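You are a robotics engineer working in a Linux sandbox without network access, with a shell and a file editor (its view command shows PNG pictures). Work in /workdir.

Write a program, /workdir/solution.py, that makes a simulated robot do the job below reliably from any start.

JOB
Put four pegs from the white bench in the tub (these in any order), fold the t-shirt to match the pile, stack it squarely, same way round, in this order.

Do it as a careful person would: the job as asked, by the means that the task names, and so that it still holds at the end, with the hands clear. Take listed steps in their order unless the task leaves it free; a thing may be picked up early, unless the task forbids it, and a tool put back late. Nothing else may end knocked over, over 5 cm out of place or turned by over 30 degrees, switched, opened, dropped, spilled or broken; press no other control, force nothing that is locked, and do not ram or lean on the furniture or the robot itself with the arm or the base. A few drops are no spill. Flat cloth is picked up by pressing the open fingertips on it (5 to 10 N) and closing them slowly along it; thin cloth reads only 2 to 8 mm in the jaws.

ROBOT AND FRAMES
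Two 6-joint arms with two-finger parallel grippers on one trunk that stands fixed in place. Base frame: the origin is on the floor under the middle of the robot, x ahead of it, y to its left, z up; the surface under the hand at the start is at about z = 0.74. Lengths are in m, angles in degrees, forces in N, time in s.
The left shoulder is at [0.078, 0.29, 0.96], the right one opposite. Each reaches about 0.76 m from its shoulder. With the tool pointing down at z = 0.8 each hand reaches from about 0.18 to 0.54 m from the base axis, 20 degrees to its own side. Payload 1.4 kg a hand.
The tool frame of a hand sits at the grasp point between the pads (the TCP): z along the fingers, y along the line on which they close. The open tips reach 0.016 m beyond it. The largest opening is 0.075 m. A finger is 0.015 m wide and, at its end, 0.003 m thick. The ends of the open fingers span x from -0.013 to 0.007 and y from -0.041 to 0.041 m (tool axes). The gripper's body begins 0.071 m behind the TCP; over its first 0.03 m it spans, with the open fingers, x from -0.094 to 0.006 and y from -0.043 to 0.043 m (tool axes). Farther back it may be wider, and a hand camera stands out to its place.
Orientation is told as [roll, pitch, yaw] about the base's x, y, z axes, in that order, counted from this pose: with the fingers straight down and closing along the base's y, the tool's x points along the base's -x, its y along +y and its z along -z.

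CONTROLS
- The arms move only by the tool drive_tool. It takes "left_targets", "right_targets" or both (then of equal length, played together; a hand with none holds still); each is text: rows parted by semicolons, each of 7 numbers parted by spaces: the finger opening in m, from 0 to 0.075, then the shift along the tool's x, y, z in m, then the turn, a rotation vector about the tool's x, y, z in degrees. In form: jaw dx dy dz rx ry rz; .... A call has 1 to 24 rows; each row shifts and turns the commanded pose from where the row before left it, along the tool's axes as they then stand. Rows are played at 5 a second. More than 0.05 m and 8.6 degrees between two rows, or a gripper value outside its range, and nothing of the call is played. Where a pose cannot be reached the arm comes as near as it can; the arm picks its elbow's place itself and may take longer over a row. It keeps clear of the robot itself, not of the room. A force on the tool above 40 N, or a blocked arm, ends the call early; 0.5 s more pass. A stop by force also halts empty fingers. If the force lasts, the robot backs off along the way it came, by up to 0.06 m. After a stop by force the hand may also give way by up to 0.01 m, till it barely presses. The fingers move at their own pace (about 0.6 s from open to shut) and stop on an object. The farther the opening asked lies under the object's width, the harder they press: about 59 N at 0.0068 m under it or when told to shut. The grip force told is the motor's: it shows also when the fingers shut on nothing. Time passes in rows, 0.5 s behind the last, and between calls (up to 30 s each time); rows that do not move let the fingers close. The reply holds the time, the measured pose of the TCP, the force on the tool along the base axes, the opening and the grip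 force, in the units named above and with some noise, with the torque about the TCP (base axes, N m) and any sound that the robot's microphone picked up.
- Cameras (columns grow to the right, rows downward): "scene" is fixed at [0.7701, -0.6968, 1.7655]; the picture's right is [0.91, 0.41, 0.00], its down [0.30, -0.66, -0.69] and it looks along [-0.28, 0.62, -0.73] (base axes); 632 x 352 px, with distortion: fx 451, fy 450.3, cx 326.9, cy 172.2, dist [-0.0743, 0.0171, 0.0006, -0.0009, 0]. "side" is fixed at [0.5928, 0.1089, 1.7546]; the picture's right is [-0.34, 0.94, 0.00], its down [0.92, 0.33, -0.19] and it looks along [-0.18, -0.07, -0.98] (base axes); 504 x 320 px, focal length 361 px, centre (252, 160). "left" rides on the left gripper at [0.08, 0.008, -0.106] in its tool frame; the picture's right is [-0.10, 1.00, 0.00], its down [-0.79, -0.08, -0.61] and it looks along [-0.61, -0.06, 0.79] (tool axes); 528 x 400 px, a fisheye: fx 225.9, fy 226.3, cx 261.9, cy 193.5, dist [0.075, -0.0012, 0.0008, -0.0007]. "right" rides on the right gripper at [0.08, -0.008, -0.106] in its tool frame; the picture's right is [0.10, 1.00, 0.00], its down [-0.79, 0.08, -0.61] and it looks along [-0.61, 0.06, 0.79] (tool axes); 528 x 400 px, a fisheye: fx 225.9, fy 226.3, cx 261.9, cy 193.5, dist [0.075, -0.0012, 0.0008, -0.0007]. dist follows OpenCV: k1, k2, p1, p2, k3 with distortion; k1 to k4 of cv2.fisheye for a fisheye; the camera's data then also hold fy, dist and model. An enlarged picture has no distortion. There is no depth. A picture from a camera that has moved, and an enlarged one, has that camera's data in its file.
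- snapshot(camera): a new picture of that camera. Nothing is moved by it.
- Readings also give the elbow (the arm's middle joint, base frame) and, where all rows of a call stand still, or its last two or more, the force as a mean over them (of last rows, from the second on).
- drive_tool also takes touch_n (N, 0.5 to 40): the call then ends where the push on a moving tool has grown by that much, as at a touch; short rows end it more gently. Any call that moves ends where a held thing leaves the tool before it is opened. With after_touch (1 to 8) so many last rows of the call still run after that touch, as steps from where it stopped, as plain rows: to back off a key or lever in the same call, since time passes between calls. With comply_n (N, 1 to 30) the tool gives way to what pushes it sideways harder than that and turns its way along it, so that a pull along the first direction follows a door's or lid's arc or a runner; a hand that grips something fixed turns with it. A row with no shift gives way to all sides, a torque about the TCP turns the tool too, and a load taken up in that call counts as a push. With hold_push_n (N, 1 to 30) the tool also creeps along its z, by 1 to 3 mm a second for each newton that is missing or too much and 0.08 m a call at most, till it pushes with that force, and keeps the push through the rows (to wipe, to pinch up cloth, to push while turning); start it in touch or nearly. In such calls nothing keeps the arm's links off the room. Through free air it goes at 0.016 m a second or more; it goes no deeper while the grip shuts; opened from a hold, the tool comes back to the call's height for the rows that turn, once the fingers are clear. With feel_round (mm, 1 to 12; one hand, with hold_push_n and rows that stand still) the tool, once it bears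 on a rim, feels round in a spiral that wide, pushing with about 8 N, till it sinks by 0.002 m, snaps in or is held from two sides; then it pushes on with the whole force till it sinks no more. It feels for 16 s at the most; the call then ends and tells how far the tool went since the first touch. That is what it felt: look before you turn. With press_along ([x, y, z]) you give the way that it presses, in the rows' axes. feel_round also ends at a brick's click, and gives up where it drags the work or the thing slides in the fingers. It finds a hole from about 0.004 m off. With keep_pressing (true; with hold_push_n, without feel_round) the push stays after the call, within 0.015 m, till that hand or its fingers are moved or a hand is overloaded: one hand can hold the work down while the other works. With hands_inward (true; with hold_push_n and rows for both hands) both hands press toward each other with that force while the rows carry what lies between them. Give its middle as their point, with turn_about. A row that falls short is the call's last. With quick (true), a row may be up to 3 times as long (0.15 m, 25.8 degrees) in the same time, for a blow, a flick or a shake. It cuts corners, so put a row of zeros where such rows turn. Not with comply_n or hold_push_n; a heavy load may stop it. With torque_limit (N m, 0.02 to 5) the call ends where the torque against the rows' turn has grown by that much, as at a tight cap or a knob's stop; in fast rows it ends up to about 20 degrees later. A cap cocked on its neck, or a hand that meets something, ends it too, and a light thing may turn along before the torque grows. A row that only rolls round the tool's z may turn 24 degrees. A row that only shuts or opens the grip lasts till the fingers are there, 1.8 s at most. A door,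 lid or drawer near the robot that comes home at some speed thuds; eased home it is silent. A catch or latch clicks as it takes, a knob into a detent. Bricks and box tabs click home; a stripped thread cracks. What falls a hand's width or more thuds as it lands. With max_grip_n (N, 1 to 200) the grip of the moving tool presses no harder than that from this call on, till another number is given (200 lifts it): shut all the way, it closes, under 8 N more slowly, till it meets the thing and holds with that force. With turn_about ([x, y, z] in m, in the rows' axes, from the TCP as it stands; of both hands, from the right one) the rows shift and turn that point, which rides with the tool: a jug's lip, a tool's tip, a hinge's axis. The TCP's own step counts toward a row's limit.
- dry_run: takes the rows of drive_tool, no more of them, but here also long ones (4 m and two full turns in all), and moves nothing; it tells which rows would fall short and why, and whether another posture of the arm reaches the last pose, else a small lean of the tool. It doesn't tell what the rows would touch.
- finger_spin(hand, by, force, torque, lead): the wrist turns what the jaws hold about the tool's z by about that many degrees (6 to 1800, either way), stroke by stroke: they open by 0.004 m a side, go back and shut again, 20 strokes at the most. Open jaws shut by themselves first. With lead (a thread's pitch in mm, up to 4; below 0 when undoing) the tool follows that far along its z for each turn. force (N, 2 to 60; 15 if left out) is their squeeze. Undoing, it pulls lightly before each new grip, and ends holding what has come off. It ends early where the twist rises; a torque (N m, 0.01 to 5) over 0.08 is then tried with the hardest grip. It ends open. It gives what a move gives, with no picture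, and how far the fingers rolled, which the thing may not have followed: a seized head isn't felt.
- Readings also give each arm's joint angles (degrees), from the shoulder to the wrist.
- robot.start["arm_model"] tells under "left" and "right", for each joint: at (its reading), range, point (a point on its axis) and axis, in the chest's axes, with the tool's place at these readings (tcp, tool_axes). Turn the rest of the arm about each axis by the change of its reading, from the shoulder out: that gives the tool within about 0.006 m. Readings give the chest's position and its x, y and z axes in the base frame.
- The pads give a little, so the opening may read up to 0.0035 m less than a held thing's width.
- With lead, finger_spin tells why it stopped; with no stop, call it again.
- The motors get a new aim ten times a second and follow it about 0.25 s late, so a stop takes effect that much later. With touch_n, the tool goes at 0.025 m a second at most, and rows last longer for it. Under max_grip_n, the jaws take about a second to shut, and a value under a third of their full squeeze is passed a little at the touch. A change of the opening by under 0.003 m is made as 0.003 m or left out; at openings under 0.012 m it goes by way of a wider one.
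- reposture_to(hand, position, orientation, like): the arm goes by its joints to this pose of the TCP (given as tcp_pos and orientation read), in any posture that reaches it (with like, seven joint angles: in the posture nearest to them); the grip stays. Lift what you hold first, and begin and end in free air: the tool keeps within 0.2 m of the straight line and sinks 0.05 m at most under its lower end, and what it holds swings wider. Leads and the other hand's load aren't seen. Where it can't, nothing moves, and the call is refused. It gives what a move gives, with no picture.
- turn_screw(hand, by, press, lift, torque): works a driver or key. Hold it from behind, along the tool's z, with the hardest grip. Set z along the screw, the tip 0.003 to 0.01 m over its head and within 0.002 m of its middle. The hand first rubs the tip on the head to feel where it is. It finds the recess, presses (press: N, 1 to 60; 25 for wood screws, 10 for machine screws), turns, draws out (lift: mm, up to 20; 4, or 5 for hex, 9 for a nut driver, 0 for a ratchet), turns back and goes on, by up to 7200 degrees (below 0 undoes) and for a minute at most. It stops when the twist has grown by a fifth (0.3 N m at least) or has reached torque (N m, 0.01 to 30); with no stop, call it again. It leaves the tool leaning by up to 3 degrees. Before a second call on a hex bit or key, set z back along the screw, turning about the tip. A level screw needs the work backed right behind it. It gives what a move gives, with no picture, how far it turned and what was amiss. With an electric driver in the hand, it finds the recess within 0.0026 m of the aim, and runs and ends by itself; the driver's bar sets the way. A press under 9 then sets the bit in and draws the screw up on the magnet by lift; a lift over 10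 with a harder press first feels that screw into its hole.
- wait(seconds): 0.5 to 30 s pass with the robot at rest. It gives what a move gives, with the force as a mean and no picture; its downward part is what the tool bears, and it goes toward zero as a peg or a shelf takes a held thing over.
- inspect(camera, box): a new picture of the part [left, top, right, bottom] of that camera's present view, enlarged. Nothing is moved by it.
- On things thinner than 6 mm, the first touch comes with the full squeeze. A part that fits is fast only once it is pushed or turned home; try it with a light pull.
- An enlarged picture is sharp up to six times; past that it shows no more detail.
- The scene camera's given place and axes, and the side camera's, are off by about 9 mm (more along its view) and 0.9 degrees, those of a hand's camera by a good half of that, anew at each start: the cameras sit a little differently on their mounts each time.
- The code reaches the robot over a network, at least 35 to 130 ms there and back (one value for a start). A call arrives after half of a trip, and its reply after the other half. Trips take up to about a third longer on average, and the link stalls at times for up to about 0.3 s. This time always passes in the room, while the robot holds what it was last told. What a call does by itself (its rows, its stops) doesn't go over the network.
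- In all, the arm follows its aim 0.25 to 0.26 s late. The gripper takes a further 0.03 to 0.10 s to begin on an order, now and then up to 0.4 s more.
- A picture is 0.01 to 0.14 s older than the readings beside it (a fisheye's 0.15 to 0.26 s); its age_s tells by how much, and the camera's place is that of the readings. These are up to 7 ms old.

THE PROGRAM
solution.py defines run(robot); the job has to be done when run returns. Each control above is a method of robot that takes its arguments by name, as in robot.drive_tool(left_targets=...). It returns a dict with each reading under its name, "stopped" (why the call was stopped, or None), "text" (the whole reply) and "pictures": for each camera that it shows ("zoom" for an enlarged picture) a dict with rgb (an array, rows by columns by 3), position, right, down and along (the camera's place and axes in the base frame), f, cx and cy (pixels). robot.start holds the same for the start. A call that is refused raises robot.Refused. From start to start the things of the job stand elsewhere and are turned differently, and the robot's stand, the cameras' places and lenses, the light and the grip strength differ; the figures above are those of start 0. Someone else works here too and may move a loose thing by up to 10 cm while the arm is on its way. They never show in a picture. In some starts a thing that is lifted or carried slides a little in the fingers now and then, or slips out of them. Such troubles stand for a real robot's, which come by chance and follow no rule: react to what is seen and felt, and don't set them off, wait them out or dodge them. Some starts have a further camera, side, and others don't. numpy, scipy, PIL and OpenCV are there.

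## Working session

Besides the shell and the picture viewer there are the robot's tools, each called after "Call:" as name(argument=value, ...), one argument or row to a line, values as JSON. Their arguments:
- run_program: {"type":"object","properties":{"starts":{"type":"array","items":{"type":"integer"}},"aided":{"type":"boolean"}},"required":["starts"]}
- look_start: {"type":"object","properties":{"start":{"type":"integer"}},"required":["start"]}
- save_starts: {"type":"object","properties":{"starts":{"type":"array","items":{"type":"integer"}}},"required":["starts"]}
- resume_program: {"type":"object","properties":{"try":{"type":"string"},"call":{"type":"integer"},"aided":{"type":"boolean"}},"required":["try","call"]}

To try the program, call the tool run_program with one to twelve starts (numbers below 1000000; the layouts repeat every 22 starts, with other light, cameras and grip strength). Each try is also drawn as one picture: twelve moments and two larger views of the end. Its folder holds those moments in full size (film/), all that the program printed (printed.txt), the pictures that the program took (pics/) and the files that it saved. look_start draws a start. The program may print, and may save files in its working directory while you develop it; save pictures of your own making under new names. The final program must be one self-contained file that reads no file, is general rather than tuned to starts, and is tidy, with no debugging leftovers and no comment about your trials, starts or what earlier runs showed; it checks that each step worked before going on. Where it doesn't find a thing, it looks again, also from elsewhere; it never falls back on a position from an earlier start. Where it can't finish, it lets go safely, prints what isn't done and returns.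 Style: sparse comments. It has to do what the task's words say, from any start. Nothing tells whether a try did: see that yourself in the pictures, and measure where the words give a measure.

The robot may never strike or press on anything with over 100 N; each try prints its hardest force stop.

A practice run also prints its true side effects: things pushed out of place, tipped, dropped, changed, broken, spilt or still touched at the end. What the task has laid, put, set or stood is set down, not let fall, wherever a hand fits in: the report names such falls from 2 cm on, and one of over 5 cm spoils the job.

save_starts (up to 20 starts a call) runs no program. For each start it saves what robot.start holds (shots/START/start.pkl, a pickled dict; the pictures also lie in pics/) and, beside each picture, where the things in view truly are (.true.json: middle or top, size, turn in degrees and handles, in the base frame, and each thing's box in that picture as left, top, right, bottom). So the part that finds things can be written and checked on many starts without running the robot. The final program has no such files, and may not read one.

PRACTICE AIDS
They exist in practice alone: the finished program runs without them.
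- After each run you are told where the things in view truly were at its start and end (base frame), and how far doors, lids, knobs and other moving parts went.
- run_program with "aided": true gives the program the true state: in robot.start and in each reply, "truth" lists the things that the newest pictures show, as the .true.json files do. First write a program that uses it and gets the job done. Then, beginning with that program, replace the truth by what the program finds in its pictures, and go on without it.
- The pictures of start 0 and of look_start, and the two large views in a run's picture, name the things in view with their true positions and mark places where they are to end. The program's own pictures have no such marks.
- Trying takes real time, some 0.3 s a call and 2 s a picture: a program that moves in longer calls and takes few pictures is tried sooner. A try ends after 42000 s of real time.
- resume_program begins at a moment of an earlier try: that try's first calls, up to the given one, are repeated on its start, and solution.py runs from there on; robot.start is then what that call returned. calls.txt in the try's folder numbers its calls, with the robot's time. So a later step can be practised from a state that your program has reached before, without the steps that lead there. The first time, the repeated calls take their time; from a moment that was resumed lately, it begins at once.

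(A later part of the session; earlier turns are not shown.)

```bash
cd /workdir; cat src/e_bench.py src/f_pegs.py
```

```text
# ---------------------------------------------------------------- what lies on the bench

PEG_HALF = np.array([0.039, 0.009])
TUB_HALF = np.array([0.065, 0.055])
TUB_RIM = BENCH + 0.05
PILE_HALF = np.array([0.118, 0.105])
PILE_TOP = BENCH + 0.041
PRINT_PLACE = -0.04


def distance_to(points, frame, half):
    return norm(np.maximum(abs(frame.local(points)) - half, 0))


def beyond(points, frame, half):
    """How far points lie beyond the sides of a rectangle; below zero inside it."""
    return (abs(frame.local(points)) - half).max(-1)


class Bench:
    """Where the pegs, the tub, the pile and the shirt were seen last."""

    def __init__(self, body):
        self.body = body
        self.eyes = Eyes(body)
        self.grid = Grid((0.08, -0.86), (0.9, 0.68), 0.003)
        self.edge = Frame((0.16, 0), 0)
        self.sights, self.pegs = [], []
        self.tub = self.pile = self.shirt = None
        self.pile_fit, self.pile_covered = 0.0, False

    def survey(self):
        """Parks the arms and looks at the whole bench with every camera."""
        self.body.park()
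        self.sights = self.eyes.overview()
        self.find_things()

    def get_bearings(self):
        """The first survey, with a round of closer looks that calibrates the cameras and the arms."""
        self.survey()
        marks = at([thing.origin for thing in self.find_pegs() + [self.tub] if thing] or [(0.5, 0)], BENCH)
        closer = []
        for hand in HANDS:
            for joints in self.eyes.viewpoints(hand, marks, 6):
                Move(self.body).swing({hand: joints, OTHER[hand]: PARK}).pause(4).play()
                closer.append(self.eyes.look(hand))
        self.survey()
        self.eyes.calibrate(self.sights + closer)
        log("bias", [self.body.arm[h].bias for h in HANDS])  #DEV
        self.find_edge()
        self.pile = None
        self.find_things()
        if self.pile_fit < 0.75 or not self.tub or self.shirt is None:
            self.pile = None
            self.search()

    def look_closer(self, hand, xy, yaw=None, height=0.27):
        """A picture by one hand from above a place, or from as near to it as the arm gets."""
        arm = self.body.arm[hand]
        xy = arm.base + unit(xy - arm.base) * np.clip(0.6 * norm(xy - arm.base) + 0.11, 0.28, 0.55)
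        plan = self.body.plan({hand: [Station(at(xy, BENCH + height), arm.bearing(xy) if yaw is None else yaw, SUPPLE)]})
        if not plan:
            raise Failure("the hand cannot get there to look")
        Move(self.body).begin(plan, 0.02).pause(3).play()
        return self.eyes.look(hand)

    def look_down(self, hand, point):
        """A picture by one hand from as straight above a point as the arm allows."""
        Move(self.body).swing({hand: self.eyes.lookout(hand, point), OTHER[hand]: PARK}, {hand: 0.015}).pause(7).play()
        return self.eyes.look(hand)

    def search(self):
        """Looks over the bench from other places too."""
        self.body.park()
        self.sights = self.eyes.overview()
        for hand in HANDS:
            for x, y in ((0.3, 0.05), (0.6, 0.1), (0.55, 0.36), (0.32, 0.36)):
                with contextlib.suppress(Failure):
                    self.sights.append(self.look_closer(hand, np.array([x, y if hand == "left" else -1.5 * y])))
        self.find_things()

    def near(self, y):
        """The x at which the bench begins."""
        return (self.edge.axes[0] @ self.edge.origin - self.edge.axes[0, 1] * np.asarray(y)) / self.edge.axes[0, 0]

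    def find_edge(self):
        floor, white = (footprint(self.sights, colour, self.grid, [BENCH]) > 0.5 for colour in ("floor", "white"))
        points = self.grid.xy[1:-4][floor[:-5] & ~floor[1:-4] & morph(white, cv2.MORPH_OPEN, 5)[5:]]
        points = points[(points[:, 1] > -0.65) & (points[:, 1] < 0.4) & (points[:, 0] < 0.6)]
        best = 50
        for yaw in np.arange(-60, 60.1, 1):
            depth = np.sort(points @ way(yaw))
            support = np.searchsorted(depth, depth + 0.01) - np.arange(len(depth))
            if len(depth) and support.max() > best:
                best, self.edge = support.max(), Frame(way(yaw) * (depth[support.argmax()] + 0.007), yaw)
        log("edge", self.edge.origin, self.edge.yaw, best)  #DEV

    def find_things(self):
        grid, room = self.grid, self.body.room
        if not self.pile_covered:
            self.find_pile()
        self.shirt = self.find_shirt(self.sights)
        self.tub = self.tub and self.find_tub(Grid(self.tub.origin - 0.12, self.tub.origin + 0.12, 0.003)) or self.find_tub(grid)
        for name in ("tub", "pile", "shirt"):
            room.boxes.pop(name, None)
        if self.tub:
            room.boxes["tub"] = self.tub, TUB_HALF, BENCH, TUB_RIM
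            room.wall = max(room.wall, self.tub.origin[1] + 0.075)
        if self.pile:
            room.boxes["pile"] = self.pile, PILE_HALF, BENCH, PILE_TOP + 0.02 * self.pile_covered
        log("seen", [(n, f.origin, round(f.yaw)) for n, f in [("tub", self.tub), ("pile", self.pile)] if f], self.pile_fit)  #DEV

    def find_shirt(self, sights):
        cloth = morph(footprint(sights, "garment", self.grid, [BENCH + 0.009]) > 0.55, cv2.MORPH_OPEN, 1)
        loose = cloth & ~self.grid.within(self.pile, PILE_HALF + 0.025) if self.pile else cloth
        for blob in self.grid.blobs(loose, 0.008):
            hull = filled(blob, convex=True)
            printed = hull & (footprint(sights, "print", self.grid, [BENCH + 0.012]) > 0.5)
            if self.tub:
                printed &= ~self.grid.within(self.tub, TUB_HALF + 0.03)
            return filled(blob | hull & morph(morph(printed, cv2.MORPH_OPEN, 1), cv2.MORPH_DILATE, 19))
        return None

    def find_pegs(self):
        grid = self.grid
        red = morph(footprint(self.sights, "peg", grid, [BENCH + 0.009]) > 0.4, cv2.MORPH_CLOSE, 1)
        red &= self.edge.local(grid.xy)[..., 0] > -0.03
        if self.tub:
            red &= ~grid.within(self.tub, TUB_HALF - 0.004)
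        self.pegs = [self.peg_in(blob) for blob in grid.blobs(red, 0.0005)]
        self.body.room.wall = max([self.body.room.wall] + [peg.origin[1] + 0.075 for peg in self.pegs])
        log("pegs", [(f.origin, round(f.yaw)) for f in self.pegs])  #DEV
        return self.pegs

    def peg_in(self, blob):
        box, (length, width) = box_of(self.grid.xy[blob])
        if length < 0.1 and width < 0.033:
            return box
        return matches(self.grid.outline(blob), outline_of(corners_of(PEG_HALF)), 3)[0].frame

    def find_tub(self, grid):
        yellow = footprint(self.sights, "tub", grid, [TUB_RIM - 0.025, TUB_RIM]) > 0.55
        for blob in grid.blobs(morph(yellow & (self.edge.local(grid.xy)[..., 0] > -0.03), cv2.MORPH_CLOSE, 3), 0.005):
            box, size = box_of(grid.xy[blob])
            if abs(size - 2 * TUB_HALF).max() < 0.025 and blob.sum() == blob[1:-1, 1:-1].sum():
                return box
        return None

    def fit_pile(self, guess):
        """Moves the pattern of a folded shirt (cloth, print, bare bench around) to where the pictures suit it best."""
        grid = Grid(guess.origin - 0.25, guess.origin + 0.25, 0.005)
        cloth = 2 * footprint(self.sights, "cloth", grid, [PILE_TOP - 0.012], 0.5) - 1
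        points = Grid((-0.15, -0.135), (0.151, 0.136), 0.015).xy.reshape(-1, 2)
        printed = beyond(points, Frame((PRINT_PLACE, 0), 0), (0.058, 0.07)) < 0
        pattern = np.where(printed, -0.5, np.clip(-beyond(points, Frame((0, 0), 0), PILE_HALF) / 0.008, -1, 1))
        nudges, frame = np.array(list(itertools.product((0, -1, 1), repeat=3))), guess
        for size in (0.02, 0.014, 0.01, 0.007, 0.004, 0.002):
            frames = [Frame(frame.origin + size * nudge[:2], frame.yaw + 400 * size * nudge[2]) for nudge in nudges]
            blurred = cv2.GaussianBlur(cloth, (0, 0), 1 + 100 * size)
            frame = frames[np.argmax(grid.sample(blurred, [f.world(points) for f in frames]) @ pattern)]
        return grid.sample(cloth, frame.world(points)) @ pattern / abs(pattern).sum(), frame

    def find_pile(self):
        """Follows the pile from where it was, or finds it by its print; its frame points from the fold to the collar."""
        fits = [self.fit_pile(self.pile)] if self.pile else []
        if all(fit < 0.7 for fit, _ in fits):
            prints = []
            for mark in (mark for sight in self.sights for mark in sight.marks(["print"])):
                if all(norm(mark.frame.origin - other.origin) > 0.05 for other in prints):
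                    prints.append(mark.frame)
            guesses = [Frame(f.origin - PRINT_PLACE * way(f.yaw + side), f.yaw + side) for f in prints for side in (90, -90)]
            fits += [self.fit_pile(guess) for guess in guesses
                     if not self.pile or abs(wrap(guess.yaw - self.pile.yaw)) < 60 and norm(guess.origin - self.pile.origin) < 0.16]
        self.pile_fit, frame = max(fits, key=lambda fit: fit[0], default=(0, None))
        if self.pile_fit > 0.5:
            self.pile = frame

    def is_free(self, points):
        """Whether fingertips can come down on the bench at all of these places."""
        gaps = [distance_to(points, thing, half) - 0.03 for thing, half in ((self.tub, TUB_HALF), (self.pile, PILE_HALF)) if thing]
        return np.min([self.edge.local(points)[:, 0], *gaps]) > 0

    def free_spot(self, wish, radius, pegs, weights=(1, 1)):
        """The clear place within the left arm's easy reach that is nearest to the wish."""
        spots = Grid((0.3, -0.05), (0.56, 0.381), 0.01).xy.reshape(-1, 2)
        gaps = [self.edge.local(spots)[:, 0]] + [distance_to(spots, peg, PEG_HALF) for peg in pegs]
        if self.shirt is not None:
            gaps.append(cKDTree(self.grid.xy[self.shirt][::7]).query(spots)[0])
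        if "tub" in self.body.room.boxes:
            gaps.append(distance_to(spots, self.tub, TUB_HALF))
        return spots[np.argmin(norm((spots - wish) * weights) + 50 * np.maximum(radius - np.min(gaps, 0), 0))]

    def tub_has_moved(self, hand):
        """Whether the hand's camera shows bare bench where the tub was seen."""
        grid = Grid(self.tub.origin - 0.1, self.tub.origin + 0.1, 0.004)
        white, clear, tub = self.eyes.look(hand).map(("white", "clear", "tub"), grid, TUB_RIM - 0.015)
        log("tub moved?", (white * clear * (1 - tub))[grid.within(self.tub, TUB_HALF - 0.008)].mean())  #DEV
        return (white * clear * (1 - tub))[grid.within(self.tub, TUB_HALF - 0.008)].mean() > 0.12
# ---------------------------------------------------------------- pegs and tub

TUB_SIDING = np.array([0.48, 0.38])


def cheapest(plans):
    return min(filter(None, plans), key=lambda plan: plan.cost, default=None)


def priced(plan, extra, limit=np.inf):
    return plan._replace(cost=plan.cost + extra) if plan and plan.cost < limit else None


class Pegs:
    """Puts pegs in the tub, and shifts the tub when it is too far off or in the way."""

    def __init__(self, bench):
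        self.bench, self.body = bench, bench.body
        self.stored = self.turns = 0
        self.tub_home = self.tub_yaw = None
        self.doubted = False

    def mind_heap(self):
        if self.bench.shirt is not None:
            box, size = box_of(self.bench.grid.xy[self.bench.shirt])
            self.body.room.boxes["shirt"] = box, np.maximum(size / 2 - 0.035, 0.01), BENCH, BENCH + 0.065

    def transfer(self, hand, peg, spot=None):
        """The best plan for picking a peg up and setting it down level, in the tub or else on a spot of the bench."""
        out, plans = self.body.arm[hand].bearing, []
        if spot is None:
            (place, height), grips, limit = self.next_berth(), [0], 4
        else:
            place, height = Frame(spot, peg.yaw + out(spot) - out(peg.origin)), BENCH + 0.006
            grips, limit = [0, -0.015, 0.015, -0.027, 0.027], 25
        for grip, flip in itertools.product(grips, (0, 180)):
            here, there = peg.world([grip, 0]), Frame(place.origin, place.yaw + flip).world([grip, 0])
            twist = wrap(place.yaw + flip - peg.yaw - out(there) + out(here))
            yaw = peg.yaw + out(there) - out(here) + twist
            away = np.array([max(TRUNK_HALF[0] + 0.085 - here[0], 0), 0])
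            path = [Station(at(here + away, BENCH + 0.1), peg.yaw),
                    Station(at(here + away / 8, BENCH + 0.03), peg.yaw, LOOSE, STIFF),
                    Station(at(here, BENCH + 0.004), peg.yaw, (0.14, 0.02, 0.17), RIGID),
                    Station(at(there, BENCH + 0.14), yaw, LOOSE, (0, 0.2, 0.2)),
                    Station(at(there, BENCH + 0.07), yaw, LOOSE, RIGID), Station(at(there, height), yaw, SUPPLE, RIGID)]
            if abs(twist) < 125:
                plans.append(priced(self.body.plan({hand: path}, 0.045), 200 * abs(grip), limit))
        return cheapest(plans)

    def next_berth(self):
        """The pegs lie along the tub, two on its floor and the further ones on these."""
        tub, upper = self.bench.tub, self.stored > 1
        return Frame(tub.origin + 0.015 * (-1) ** self.stored * way(wrap(tub.yaw - 20, 180) + 110), tub.yaw), \
            BENCH + (0.027 if upper else 0.014)

    def relay(self):
        """A spot for a peg that cannot go into the tub at one go."""
        return self.bench.free_spot((0.45, 0.12), 0.085, self.bench.pegs)

    def store_one(self):
        bench, arms = self.bench, self.body.arm
        self.mind_heap()
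        if norm(bench.tub.origin - arms["left"].base) > 0.545:
            return self.set_tub_aside()
        self.turns += 1
        peg = bench.pegs[self.turns % len(bench.pegs)]
        hands = sorted(HANDS, key=lambda h: abs(norm(peg.origin - arms[h].base) - 0.35))
        for spot, hand in itertools.product((None, self.relay()), hands):
            if self.transfer(hand, peg, spot):
                return self.move_peg(hand, peg, spot)
        return self.hook(hands[0], peg)

    def sight_peg(self, hand, peg):
        """The peg as the hand above it sees it; a sighting off its known place has to be confirmed."""
        bench, last = self.bench, peg
        for _ in range(3):
            seen = [mark.frame for mark in bench.eyes.look(hand).marks(["peg"])]
            seen = [f for f in seen if norm(f.origin - peg.origin) < 0.12 and norm(f.origin - bench.tub.origin) > 0.06
                    and all(norm(f.origin - other.origin) > 0.02 for other in bench.pegs if other is not peg)]
            log("peg", hand, peg.origin, [f.origin - peg.origin for f in seen])  #DEV
            before, last = last, min(seen, key=lambda f: norm(f.origin - peg.origin), default=peg)
            if norm(last.origin - before.origin) < 0.008:
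                break
            self.body.call("wait", seconds=0.5)
        return last

    def move_peg(self, hand, peg, spot):
        body, plan = self.body, self.transfer(hand, peg, spot)
        Move(body).begin(plan, 0.045).pause(4).play(max_grip_n=200)
        peg = self.sight_peg(hand, peg)
        spot = spot if self.transfer(hand, peg, spot) else self.relay()
        plan = self.transfer(hand, peg, spot)
        if not plan:
            return self.hook(hand, peg)
        Move(body).begin(plan).take(plan, 1, speed=0.17).take(plan, 2, speed=0.05).pause(2).grip([hand], 0, 4).play()
        log("gripped", plan.cost, body.tip(hand), body.width(hand), body.force(hand))  #DEV
        if not 0.008 < body.width(hand) < 0.03:
            raise Failure("the fingers missed the peg")
        Move(body).take(plan, 0).begin(plan, station=3).pause(3).play()
        if spot is None and self.bench.tub_has_moved(hand):
            self.bench.survey()
            if not (self.bench.tub and (plan := self.transfer(hand, peg))):
                raise Failure("the tub has moved out of reach")
            Move(body).begin(plan, station=3).pause(2).play()
        lowered = Move(body).take(plan, 4, speed=0.15).take(plan, 5, speed=0.06).attempt()
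        log("lowered", body.tip(hand), body.tip(hand) - tip_of(plan.poses[hand][5]), body.width(hand), body.force(hand))  #DEV
        if not lowered or body.width(hand) < 0.006 or body.pose(hand)[0][2] > plan.poses[hand][5][0][2] + 0.013:
            Move(body).take(plan, 4, speed=0.12).take(plan, 3).play()
            raise Failure("the peg did not get down to its place")
        Move(body).grip([hand], body.width(hand) + 0.012).pause(2).take(plan, 4, speed=0.12).take(plan, 3).play()
        self.stored += spot is None

    def hook(self, hand, peg):
        """Sets the shut fingertips behind a peg that is too far off or too near the trunk to grip, and draws it away."""
        arm = self.body.arm[hand]
        far_off = norm(peg.origin - arm.base) > 0.45
        out, firm, spins = (arm.bearing(peg.origin), SUPPLE, (-25, 0, 25)) if far_off else (180, LOOSE, (0, 60, 120))
        along, across = peg.axes * np.where(peg.axes @ way(out) < 0, -1, 1)[:, None]
        pull, slant = -unit(across + 1.5 * way(out)), (0, 0) if far_off else (-40, 0)
        for back, behind in ((0.004, 0.028), (0.014, 0.024), (0.024, 0.022), (0.03, 0.016)):
            spot = peg.origin - back * along + behind * across
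            entry = spot if far_off else spot - (0.062 - back) * along + 0.012 * pull
            tips = at([entry + (0.03 if far_off else 0.06) * pull, entry, spot, spot + 0.085 * pull, spot + 0.075 * pull],
                      BENCH + np.array([0.07, 0.03 if far_off else 0.008, 0.001, 0.001, 0.08]))
            paths = ([Station(tip, out + spin, firm, STIFF, slant) for tip in tips] for spin in spins)
            plan = cheapest(priced(self.body.plan({hand: path}, 0.004), 0, 45) for path in paths)
            if plan:
                log("hook", peg.origin, back, plan.cost, plan.poses[hand][2][1][:, 2])  #DEV
                return Move(self.body).begin(plan, 0.004).take(plan, 1, speed=0.12).take(plan, 2, speed=0.04).pause(1) \
                    .take(plan, 3, speed=0.05).pause(1).take(plan, 4).play()
        raise Failure("a peg is out of reach")

    def tub_in_the_way(self):
        return self.bench.tub.world(corners_of(TUB_HALF - 0.008))[:, 1].min() < 0.315

    def set_tub_aside(self):
        self.mind_heap()
        self.body.room.boxes.pop("tub", None)
        spot = self.bench.free_spot(TUB_SIDING, 0.12 if self.bench.pegs else 0.085, self.bench.pegs, (1, 3))
        halfway = self.bench.free_spot((0.5, 0.2), 0.12, self.bench.pegs)
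        yaws = [yaw for yaw in range(0, 360, 90) if abs(wrap(yaw - (self.tub_home or self.bench.tub).yaw)) < 92]
        self.move_tub([Frame(spot, yaw) for yaw in yaws if yaw % 180 == 0], [Frame(spot, yaw) for yaw in yaws if yaw % 180],
                      [Frame(halfway, yaw) for yaw in yaws])

    def tub_is_home(self):
        tub, home = self.bench.tub, self.tub_home
        return not home or tub and norm(tub.origin - home.origin) < 0.034 and abs(wrap(tub.yaw - home.yaw, 90)) < 20

    def return_tub(self):
        home = self.tub_home
        inward, turned = unit(self.body.arm["left"].base - home.origin), wrap(self.tub_yaw - home.yaw)
        self.move_tub([home], [Frame(home.origin + 0.015 * inward, home.yaw + spin) for spin in (0, -10, 10)],
                      *([Frame(home.origin + 0.15 * inward, home.yaw + spin)] for spin in (0, turned / 2)))

    def tub_routes(self, tub, goals):
        """Plans, each with its goal, for carrying the tub by one of its walls."""
        lift = 0.03 if self.bench.pegs else 0.013
        for goal, side, along in itertools.product(goals, range(4), (0, -0.022, 0.022)):
            wall = Frame((0, 0), 90 * side).world([TUB_HALF[side % 2] - 0.003, along])
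            spin, yaw = wrap(goal.yaw - tub.yaw), tub.yaw + 90 * side + 90
            path = []
            for share, up in ((0, 0.09), (0, 0.036), (0, 0), (0, lift), (0.5, lift), (1, lift), (1, -0.002), (1, 0.08)):
                frame = Frame(tub.origin + share * (goal.origin - tub.origin), tub.yaw + share * spin)
                path.append(Station(at(frame.world(wall), TUB_RIM - 0.021 + up), yaw + share * spin,
                                    LOOSE if up else (0.4, 0.04, 0.6), RIGID if 1 < len(path) < 7 else STIFF))
            plan = abs(spin) < 100 and priced(self.body.plan({"left": path}, 0.04), 150 * abs(along) + abs(spin) / 30, 40)
            if plan:
                yield plan, goal

    def move_tub(self, *choices):
        """Carries the tub to a goal of the first choice that the arm can serve."""
        body, tub, hand = self.body, self.bench.tub, "left"
        if self.tub_home:
            tub = Frame(tub.origin, self.tub_yaw + wrap(tub.yaw - self.tub_yaw, 90))
        body.room.boxes.pop("tub", None)
        routes = next(filter(None, (list(self.tub_routes(tub, goals)) for goals in choices)), None)
        body.room.boxes["tub"] = tub, TUB_HALF, BENCH, TUB_RIM
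        if not routes:
            raise Failure("the tub cannot be reached")
        plan, goal = min(routes, key=lambda route: route[0].cost)
        log("tub plan", plan.cost, goal.origin, goal.yaw, plan.poses[hand][2][1][:, 2])  #DEV
        Move(body).begin(plan, 0.04).pause(2).play()
        self.doubted = not self.doubted and self.bench.tub_has_moved(hand)
        if self.doubted:
            raise Failure("the tub has moved")
        Move(body).take(plan, 1, speed=0.15).take(plan, 2, speed=0.05).pause(1).grip([hand], 0, 4).pause(2).play(max_grip_n=30)
        log("tub gripped", body.tip(hand), body.width(hand), body.force(hand))  #DEV
        if body.width(hand) < 0.001:
            raise Failure("the fingers missed the tub's wall")
        self.tub_home, self.tub_yaw = self.tub_home or tub, tub.yaw + wrap(goal.yaw - tub.yaw) / 2
        Move(body).take(plan, 3, speed=0.06).take(plan, 4, 5, speed=0.13).pause(1).take(plan, 6, speed=0.04).pause(1).play()
        self.tub_yaw = goal.yaw
        Move(body).grip([hand], 0.025).pause(2).take(plan, 7, speed=0.12).play(max_grip_n=200)
```

```bash
cd /workdir; cat src/a_kin.py src/b_cam.py; cat src/g_shape.py
```

```text
import contextlib
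import itertools
from collections import Counter, namedtuple

import cv2
import numpy as np
from scipy import ndimage, optimize
from scipy.spatial import cKDTree
from scipy.spatial.transform import Rotation

HANDS = ("left", "right")
SIGN = {"left": 1.0, "right": -1.0}
OTHER = {"left": "right", "right": "left"}
UP = np.array([0.0, 0.0, 1.0])
DOWNWARD = np.diag([-1.0, 1.0, -1.0])
BENCH = 0.74
OPEN = 0.075
TIP = 0.016
JOINTS = [0, 1, 3, 4, 5, 6]
STRAIGHT = 12.0
STIFFNESS = np.array([75.0, 75, 75, 14, 14, 14])
HAND_BALLS = np.array([[-0.044, 0, -0.168, 0.036], [-0.048, 0, -0.11, 0.043],
                       [0.038, 0, -0.11, 0.012], [0.092, 0, -0.118, 0.02]])
FINGER_BALLS = np.array([[-0.078, 0.013, -0.063, 0.021], [-0.014, 0.013, -0.064, 0.021],
                         [-0.009, 0.005, -0.026, 0.014], [-0.003, 0.001, 0.005, 0.011]])


class Failure(Exception):
    """A step could not be done."""


# ---------------------------------------------------------------- geometry

def unit(v):
    v = np.asarray(v, float)
    return v / (np.linalg.norm(v, axis=-1, keepdims=True) + 1e-12)


def norm(v):
    return np.linalg.norm(v, axis=-1)


def wrap(angle, period=360.0):
    return (angle + period / 2) % period - period / 2


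def heading(v):
    v = np.asarray(v, float)
    return np.degrees(np.arctan2(v[..., 1], v[..., 0]))


def way(angle):
    return np.stack([np.cos(np.radians(angle)), np.sin(np.radians(angle))], -1)


def at(xy, z):
    xy = np.asarray(xy, float)
    return np.stack(np.broadcast_arrays(xy[..., 0], xy[..., 1], z), -1)


def turn(vector):
    vector = np.array(vector, float)
    return Rotation.from_rotvec(vector.reshape(-1, 3), degrees=True).as_matrix().reshape(vector.shape + (3,))


def turn_of(matrix):
    return Rotation.from_matrix(matrix).as_rotvec(degrees=True)


def apply(matrix, vector):
    return (matrix @ vector[..., None])[..., 0]


def facing(yaw, lean=0.0, toward=None):
    """Tool axes: fingers down, turned by yaw, then with the tips leant toward a heading."""
    yaw, lean, toward = np.broadcast_arrays(yaw, lean, yaw if toward is None else toward)
    return turn(at(way(toward - 90), 0) * lean[..., None]) @ turn(UP * yaw[..., None]) @ DOWNWARD


class Frame:
    """A place and a heading on the bench; its own axes run ahead and to the left."""

    def __init__(self, origin, yaw):
        self.origin, self.yaw = np.array(origin[:2], float), float(wrap(yaw))
        self.axes = way([self.yaw, self.yaw + 90])

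    def world(self, points):
        return np.asarray(points, float) @ self.axes + self.origin

    def local(self, points):
        return (np.asarray(points, float)[..., :2] - self.origin) @ self.axes.T


class Arm:
    """Kinematics of one arm, from the robot's arm model; all of it works on stacks of poses."""

    def __init__(self, hand, model, chest):
        self.hand = hand
        self.q0 = np.array(model["at"], float)[JOINTS]
        self.range = np.array(model["range"], float)[JOINTS]
        self.point = np.array(model["point"], float)[JOINTS] + chest
        self.axis = unit(np.array(model["axis"], float)[JOINTS])
        self.tcp0 = np.array(model["tcp"], float) + chest
        self.axes0 = Rotation.from_matrix(np.array(model["tool_axes"], float).T).as_matrix()
        p, a = self.point, self.axis
        along = np.linalg.lstsq(np.c_[a[4], -a[5]], p[5] - p[4], rcond=None)[0][0]
        wrist = p[4] = p[4] + along * a[4]
        self.base = p[0][:2]
        self.offset = self.axes0.T @ (self.tcp0 - wrist)
        self.shoulder = np.array([norm(p[1][:2] - self.base), p[1][2]])
        self.links = [norm(p[2] - p[1]), norm(p[3] - p[2]), norm(wrist - p[3])]
        across = np.cross(UP, at(unit(wrist[:2] - self.base), 0))
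        self.sense = np.sign([a[0][2], 1, 1, 1, a[4] @ np.cross(wrist - p[3], across), a[5] @ self.axes0[:, 2]])
        upper, fore, _ = self.links
        self.longest = np.sqrt(upper ** 2 + fore ** 2 + 2 * upper * fore * np.cos(np.radians(STRAIGHT)))
        self.zero = self.bias = np.zeros(6)
        self.zero = self.q0 - self.solve(self.tcp0, self.axes0)[0]
        knee = p[2] + 0.035 * unit(p[3] - p[2]) + 0.04 * np.cross(unit(p[3] - p[2]), across)
        self.flesh = {1: np.c_[np.linspace(p[1], p[2], 5)[1:], [0.048, 0.048, 0.048, 0.058]],
                      2: np.c_[np.linspace(knee, p[3], 6), [0.084, 0.055, 0.044, 0.042, 0.046, 0.051]],
                      3: np.c_[[wrist + 0.068 * a[4] * self.sense[4]], [0.044]]}

    def chain(self, q):
        """The rotation and shift that each joint's link has made since the start."""
        rot, shift = np.eye(3), np.zeros(3)
        steps = turn(self.axis * (np.asarray(q) + self.bias - self.q0)[..., None])
        for point, step in zip(self.point, np.moveaxis(steps, -3, 0)):
            rot, shift = rot @ step, apply(rot, point - step @ point) + shift
            yield rot, shift

    def forward(self, q):
        rot, shift = list(self.chain(q))[-1]
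        return rot @ self.tcp0 + shift, rot @ self.axes0

    def balls(self, q, jaw=OPEN):
        """Balls (x, y, z, radius) that cover the arm; the last four are the fingers' ends."""
        links = list(self.chain(q))
        finger = FINGER_BALLS + [0, jaw / 2, 0, 0]
        hand = np.vstack([HAND_BALLS, np.stack([finger, finger * [1, -1, 1, 1]], 1).reshape(-1, 4)])
        parts = {**self.flesh, 5: np.c_[self.tcp0 + hand[:, :3] @ self.axes0.T, hand[:, 3]]}
        centres = np.concatenate([part[:, :3] @ np.swapaxes(links[i][0], -1, -2) + links[i][1][..., None, :]
                                  for i, part in parts.items()], -2)
        radii = np.concatenate([part[:, 3:] for part in parts.values()])
        return np.concatenate([centres, radii + 0 * centres[..., :1]], -1)

    def solve(self, pos, axes):
        """Joint readings for a pose, and the room (degrees) that each joint has left."""
        wrist = pos - axes @ self.offset
        flat = wrist[..., :2] - self.base
        radius = norm(flat) + 1e-9
        c, s = flat[..., 0] / radius, flat[..., 1] / radius
        x, z = ((c * v[..., 0] + s * v[..., 1], c * v[..., 1] - s * v[..., 0], v[..., 2])
                for v in (axes[..., 0], axes[..., 2]))
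        pitch, side = np.arctan2(z[0], -z[2]), np.arcsin(np.clip(z[1], -1, 1))
        cp, sp = np.sin(pitch), np.cos(pitch)
        roll = np.arctan2(x[0] * z[1] * cp + x[1] * (z[2] * sp - z[0] * cp) - x[2] * z[1] * sp,
                          x[0] * sp + x[2] * cp)
        upper, fore, last = self.links
        r, h = radius - last * cp - self.shoulder[0], wrist[..., 2] + last * sp - self.shoulder[1]
        cos_bend = (r * r + h * h - upper ** 2 - fore ** 2) / (2 * upper * fore)
        bend = np.arccos(np.clip(cos_bend, -1, np.cos(np.radians(STRAIGHT - 2))))
        first = -np.arctan2(h, r) - np.arctan2(fore * np.sin(bend), upper + fore * np.cos(bend))
        raw = np.degrees(np.stack([np.arctan2(s, c), first, bend, np.pi / 2 - pitch - first - bend, side, roll], -1))
        middle = self.range.mean(1)
        q = middle + wrap(self.zero + self.sense * raw - self.bias - middle)
        room = np.minimum(q - self.range[:, 0], self.range[:, 1] - q)
        room[..., 2] = np.minimum(2 + 500 * (self.longest - np.hypot(r, h)), self.range[2, 1] - q[..., 2])
        return q, room

    def outreach(self, q):
        """How far the wrist is ahead of the axis of the first joint."""
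        pitches = np.cumsum(np.radians(q + self.bias - self.zero)[..., 1:4], -1)
        return self.shoulder[0] + np.cos(pitches) @ self.links

    def pressing(self, q):
        """By how much the joints' aims must lead them for the fingertips to press down with one newton."""
        pos, axes = self.forward(q)
        levers = [np.cross(rot @ axis, pos + TIP * axes[:, 2] - rot @ point - shift)[2]
                  for axis, point, (rot, shift) in zip(self.axis, self.point, self.chain(q))]
        return np.degrees(-np.array(levers) / STIFFNESS)

    def bearing(self, xy):
        return heading(np.asarray(xy)[..., :2] - self.base)
# ---------------------------------------------------------------- cameras

class View:
    """One picture with its lens and its (correctable) pose."""

    def __init__(self, picture, name):
        self.name = name
        self.rgb = np.ascontiguousarray(picture["rgb"], np.uint8)
        self.pos = np.array(picture["position"], float)
        axes = np.array([picture["right"], picture["down"], picture["along"]], float).T
        self.axes = Rotation.from_matrix(axes).as_matrix()
        self.focal = np.array([picture["f"], picture.get("fy", picture["f"])], float)
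        self.centre = np.array([picture["cx"], picture["cy"]], float) - 0.5
        self.model = picture.get("model")
        self.dist = np.array(picture.get("dist", np.zeros(5)), float)
        self.size = np.array(self.rgb.shape[1::-1])

    def _bend(self, xy):
        k, r2 = self.dist, (xy ** 2).sum(-1, keepdims=True)
        x, y = xy[..., :1], xy[..., 1:]
        shear = np.concatenate([2 * k[2] * x * y + k[3] * (r2 + 2 * x * x),
                                k[2] * (r2 + 2 * y * y) + 2 * k[3] * x * y], -1)
        return xy * (1 + r2 * (k[0] + r2 * (k[1] + r2 * k[4]))) + shear

    def _spread(self, angle):
        k, a2 = self.dist, angle ** 2
        return angle * (1 + a2 * (k[0] + a2 * (k[1] + a2 * (k[2] + a2 * k[3]))))

    def project(self, points):
        c = (np.asarray(points, float) - self.pos) @ self.axes
        if self.model == "fisheye":
            r = norm(c[..., :2])[..., None] + 1e-12
            angle = np.arctan2(r, c[..., 2:])
            xy, seen = c[..., :2] / r * self._spread(angle), angle < 1.05
        else:
            xy = c[..., :2] / np.maximum(c[..., 2:], 1e-6)
            seen = norm(xy)[..., None] < 1.6
            xy = self._bend(np.clip(xy, -2, 2))
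        return np.where(seen, xy * self.focal + self.centre, -1e4)

    def local_rays(self, pixels):
        goal = (np.asarray(pixels, float) - self.centre) / self.focal
        if self.model == "fisheye":
            r = norm(goal)[..., None] + 1e-12
            table = np.linspace(0, 1.5, 300)
            angle = np.interp(r, self._spread(table), table)
            return np.concatenate([goal / r * np.sin(angle), np.cos(angle)], -1)
        xy = goal.copy()
        for _ in range(10):
            xy += goal - self._bend(xy)
        return unit(np.concatenate([xy, np.ones_like(xy[..., :1])], -1))

    def ground(self, pixels, z=BENCH):
        rays = self.local_rays(pixels) @ self.axes.T
        return (self.pos + rays * ((z - self.pos[2]) / np.minimum(rays[..., 2], -1e-3))[..., None])[..., :2]

    def inside(self, pixels, border=0):
        return ((pixels >= border) & (pixels <= self.size - 1 - border)).all(-1)
# ---------------------------------------------------------------- the shirt's shape

# Means and spreads: the bends at hem corner, armpit, sleeve tip and neck, two bows and four distances.
SIDE_TRAITS = np.array([[80, -65, 80, 38, 0.005, 0.015, 0.46, 0.12, 0.237, 0.237],
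                        [10, 22, 8, 16, 0.009, 0.008, 0.04, 0.02, 0.013, 0.014]])
INSET = 0.024

Pinch = namedtuple("Pinch", "point outward")
Box = namedtuple("Box", "frame half excess fill")
# Which way round the outline it runs, the hem from its corner on, and the shoulder from the neck to the sleeve's tip.
Side = namedtuple("Side", "sense hem shoulder")


def bow(line):
    """How far a line strays from straight."""
    return abs(Frame(line[0], heading(line[-1] - line[0])).local(line)[:, 1]).max()


def point_on(line, distance):
    return np.array([np.interp(distance, 0.01 * np.arange(len(line)), column) for column in line.T])


class Shape:
    """The cloth as seen from above."""

    def __init__(self, grid, mask):
        self.cells, self.area = grid.xy[mask], mask.sum() * grid.step ** 2
        self.outline = grid.outline(mask)
        self.points = self.outline.points
        bend = ndimage.gaussian_filter1d(self.bend(3), 0.7, mode="wrap")
        self.corners = np.flatnonzero((bend == ndimage.maximum_filter1d(bend, 7, mode="wrap")) & (bend > 24))

    def bend(self, reach):
        """How sharply the outline turns at each point, over so many centimetres either way."""
        points = self.points
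        return wrap(heading(np.roll(points, -reach, 0) - points) - heading(points - np.roll(points, reach, 0)))

    def pinch(self, corner, inset):
        outward = heading(corner - self.cells[norm(self.cells - corner) < 0.06].mean(0))
        return Pinch(corner - inset * way(outward), outward)

    def edge_on(self, frame):
        """Where the cloth ends, straight ahead of a frame."""
        along, across = frame.local(self.cells).T
        return frame.world([along[abs(across) < 0.006].max(initial=0), 0])

    def corner_near(self, place):
        corners = self.points[self.corners]
        return corners[np.argmin(norm(corners - place))]

    def edges(self):
        """Pairs of corners, each with how promising it is: far apart, sharp, and with the cloth to one side."""
        bend = self.bend(5)
        for i, j in itertools.combinations(self.corners, 2):
            pair = self.points[[i, j]]
            split = (Frame(pair[0], heading(pair[1] - pair[0])).local(self.cells[::9])[:, 1] > 0).mean()
            crossing = min(split, 1 - split) * np.clip((self.area - 0.04) / 0.03, 0, 1)
            yield min(norm(pair[0] - pair[1]), 0.38) + np.minimum(bend[[i, j]], 95).sum() / 500 - 0.6 * crossing, pair

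    def sides(self):
        """Wherever the outline runs from a hem corner by a side seam, a sleeve and a shoulder to the neck."""
        bends, count = np.array([self.bend(3), self.bend(6)]), len(self.points)
        for corner, sense in itertools.product(self.corners if count > 110 else (), (-1, 1)):
            order = (corner + sense * np.arange(count)) % count
            run, (sharp, wide) = self.points[order], bends[:, order]
            armpit = 17 + wide[17:32].argmin()
            tip = armpit + 6 + wide[armpit + 6:armpit + 19].argmax()
            steps = tip + np.arange(19, 28)
            neck = steps[np.argmax(sharp[steps] - sharp[steps + 4] / 2 - 4 * abs(steps - tip - 24))]
            traits = [*wide[[0, armpit, tip]], sharp[neck], bow(run[1:armpit - 3]), bow(run[tip:neck]),
                      *norm(run[[0, armpit, tip, armpit]] - run[[neck, tip, neck, neck]])]
            if norm((traits - SIDE_TRAITS[0]) / SIDE_TRAITS[1]) < 3.7:
                yield Side(sense, np.roll(run[::-1], 1, 0)[:15], run[neck:tip - 1:-1])

    def hems(self):
        """Straight edges as long as the hem, with straight sides leaving square from both ends."""
        bend, count = self.bend(9), len(self.points)
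        for i, j in itertools.permutations(self.corners, 2):
            run = self.points[(i + np.arange(-11, (j - i) % count + 12)) % count]
            flaws = [(norm(run[11] - run[-12]) - 0.345) / 0.04, bow(run[11:-11]) / 0.025, *(bend[[i, j]] - 87) / 22,
                     bow(run[:11]) / 0.015, bow(run[-11:]) / 0.015]
            if np.abs(flaws).max() < 1:
                yield self.points[[i, j]]

    def sleeves(self):
        """Wherever a cuff and a shoulder meet in a sleeve's tip: how flawed it is, that tip and the shoulders' far end."""
        bend, count = self.bend(5), len(self.points)
        for tip, sense in itertools.product(self.corners if count > 95 else (), (-1, 1)):
            order = (tip + sense * np.arange(count)) % count
            run, bends = self.points[order], bend[order]
            cuff = bends[-14:-7].argmax() - 14
            flaws = [(bends[0] - 84) / 20, (norm(run[cuff] - run[0]) - 0.098) / 0.028, bow(run[1:15]) / 0.011,
                     min(bends[cuff] - 55, 0) / 40, max(bends[cuff - 10:cuff].min() + 40, 0) / 32]
            others = [k for k in range(32, min(62, count // 2)) if order[k] in self.corners]
            if np.abs(flaws).max() < 1 and others:
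                yield norm(flaws), run[[0, max(others, key=lambda k: norm(run[k] - run[0]) - 0.004 * k)]]

    def shoulders_away(self):
        """Whether the cloth is as long as the shirt, and as broad at its far end as the shoulders."""
        x, y = self.cells.T
        return self.area > 0.105 and np.ptp(x) > 0.35 and np.ptp(y[abs(x.max() - 0.06 - x) < 0.006]) > 0.205


def squared(shape, yaw):
    """The rectangle that the cloth's four sides mostly keep to, headed about this way."""
    best = None
    for trial in yaw + np.arange(-40, 40.1, 1):
        local = Frame((0, 0), trial).local(shape.points)
        sides = np.round((heading(shape.outline.normals) - trial) / 90).astype(int) % 4
        depth = (local * way(90 * sides)).sum(1)
        lines = np.array([np.median(np.r_[depth[sides == k], (local @ way(90 * k)).max()]) for k in range(4)])
        misfit = np.minimum(abs(depth - lines[sides]), 0.02).mean()
        if best is None or misfit < best[0]:
            best = misfit, Frame(Frame((0, 0), trial).world((lines[:2] - lines[2:]) / 2), trial), (lines[:2] + lines[2:]) / 2
    _, frame, half = best
    inside = (beyond(shape.cells, frame, half) < 0).mean()
    return Box(frame, half, beyond(shape.points, frame, half).max(), shape.area * inside / (4 * half.prod()))
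```

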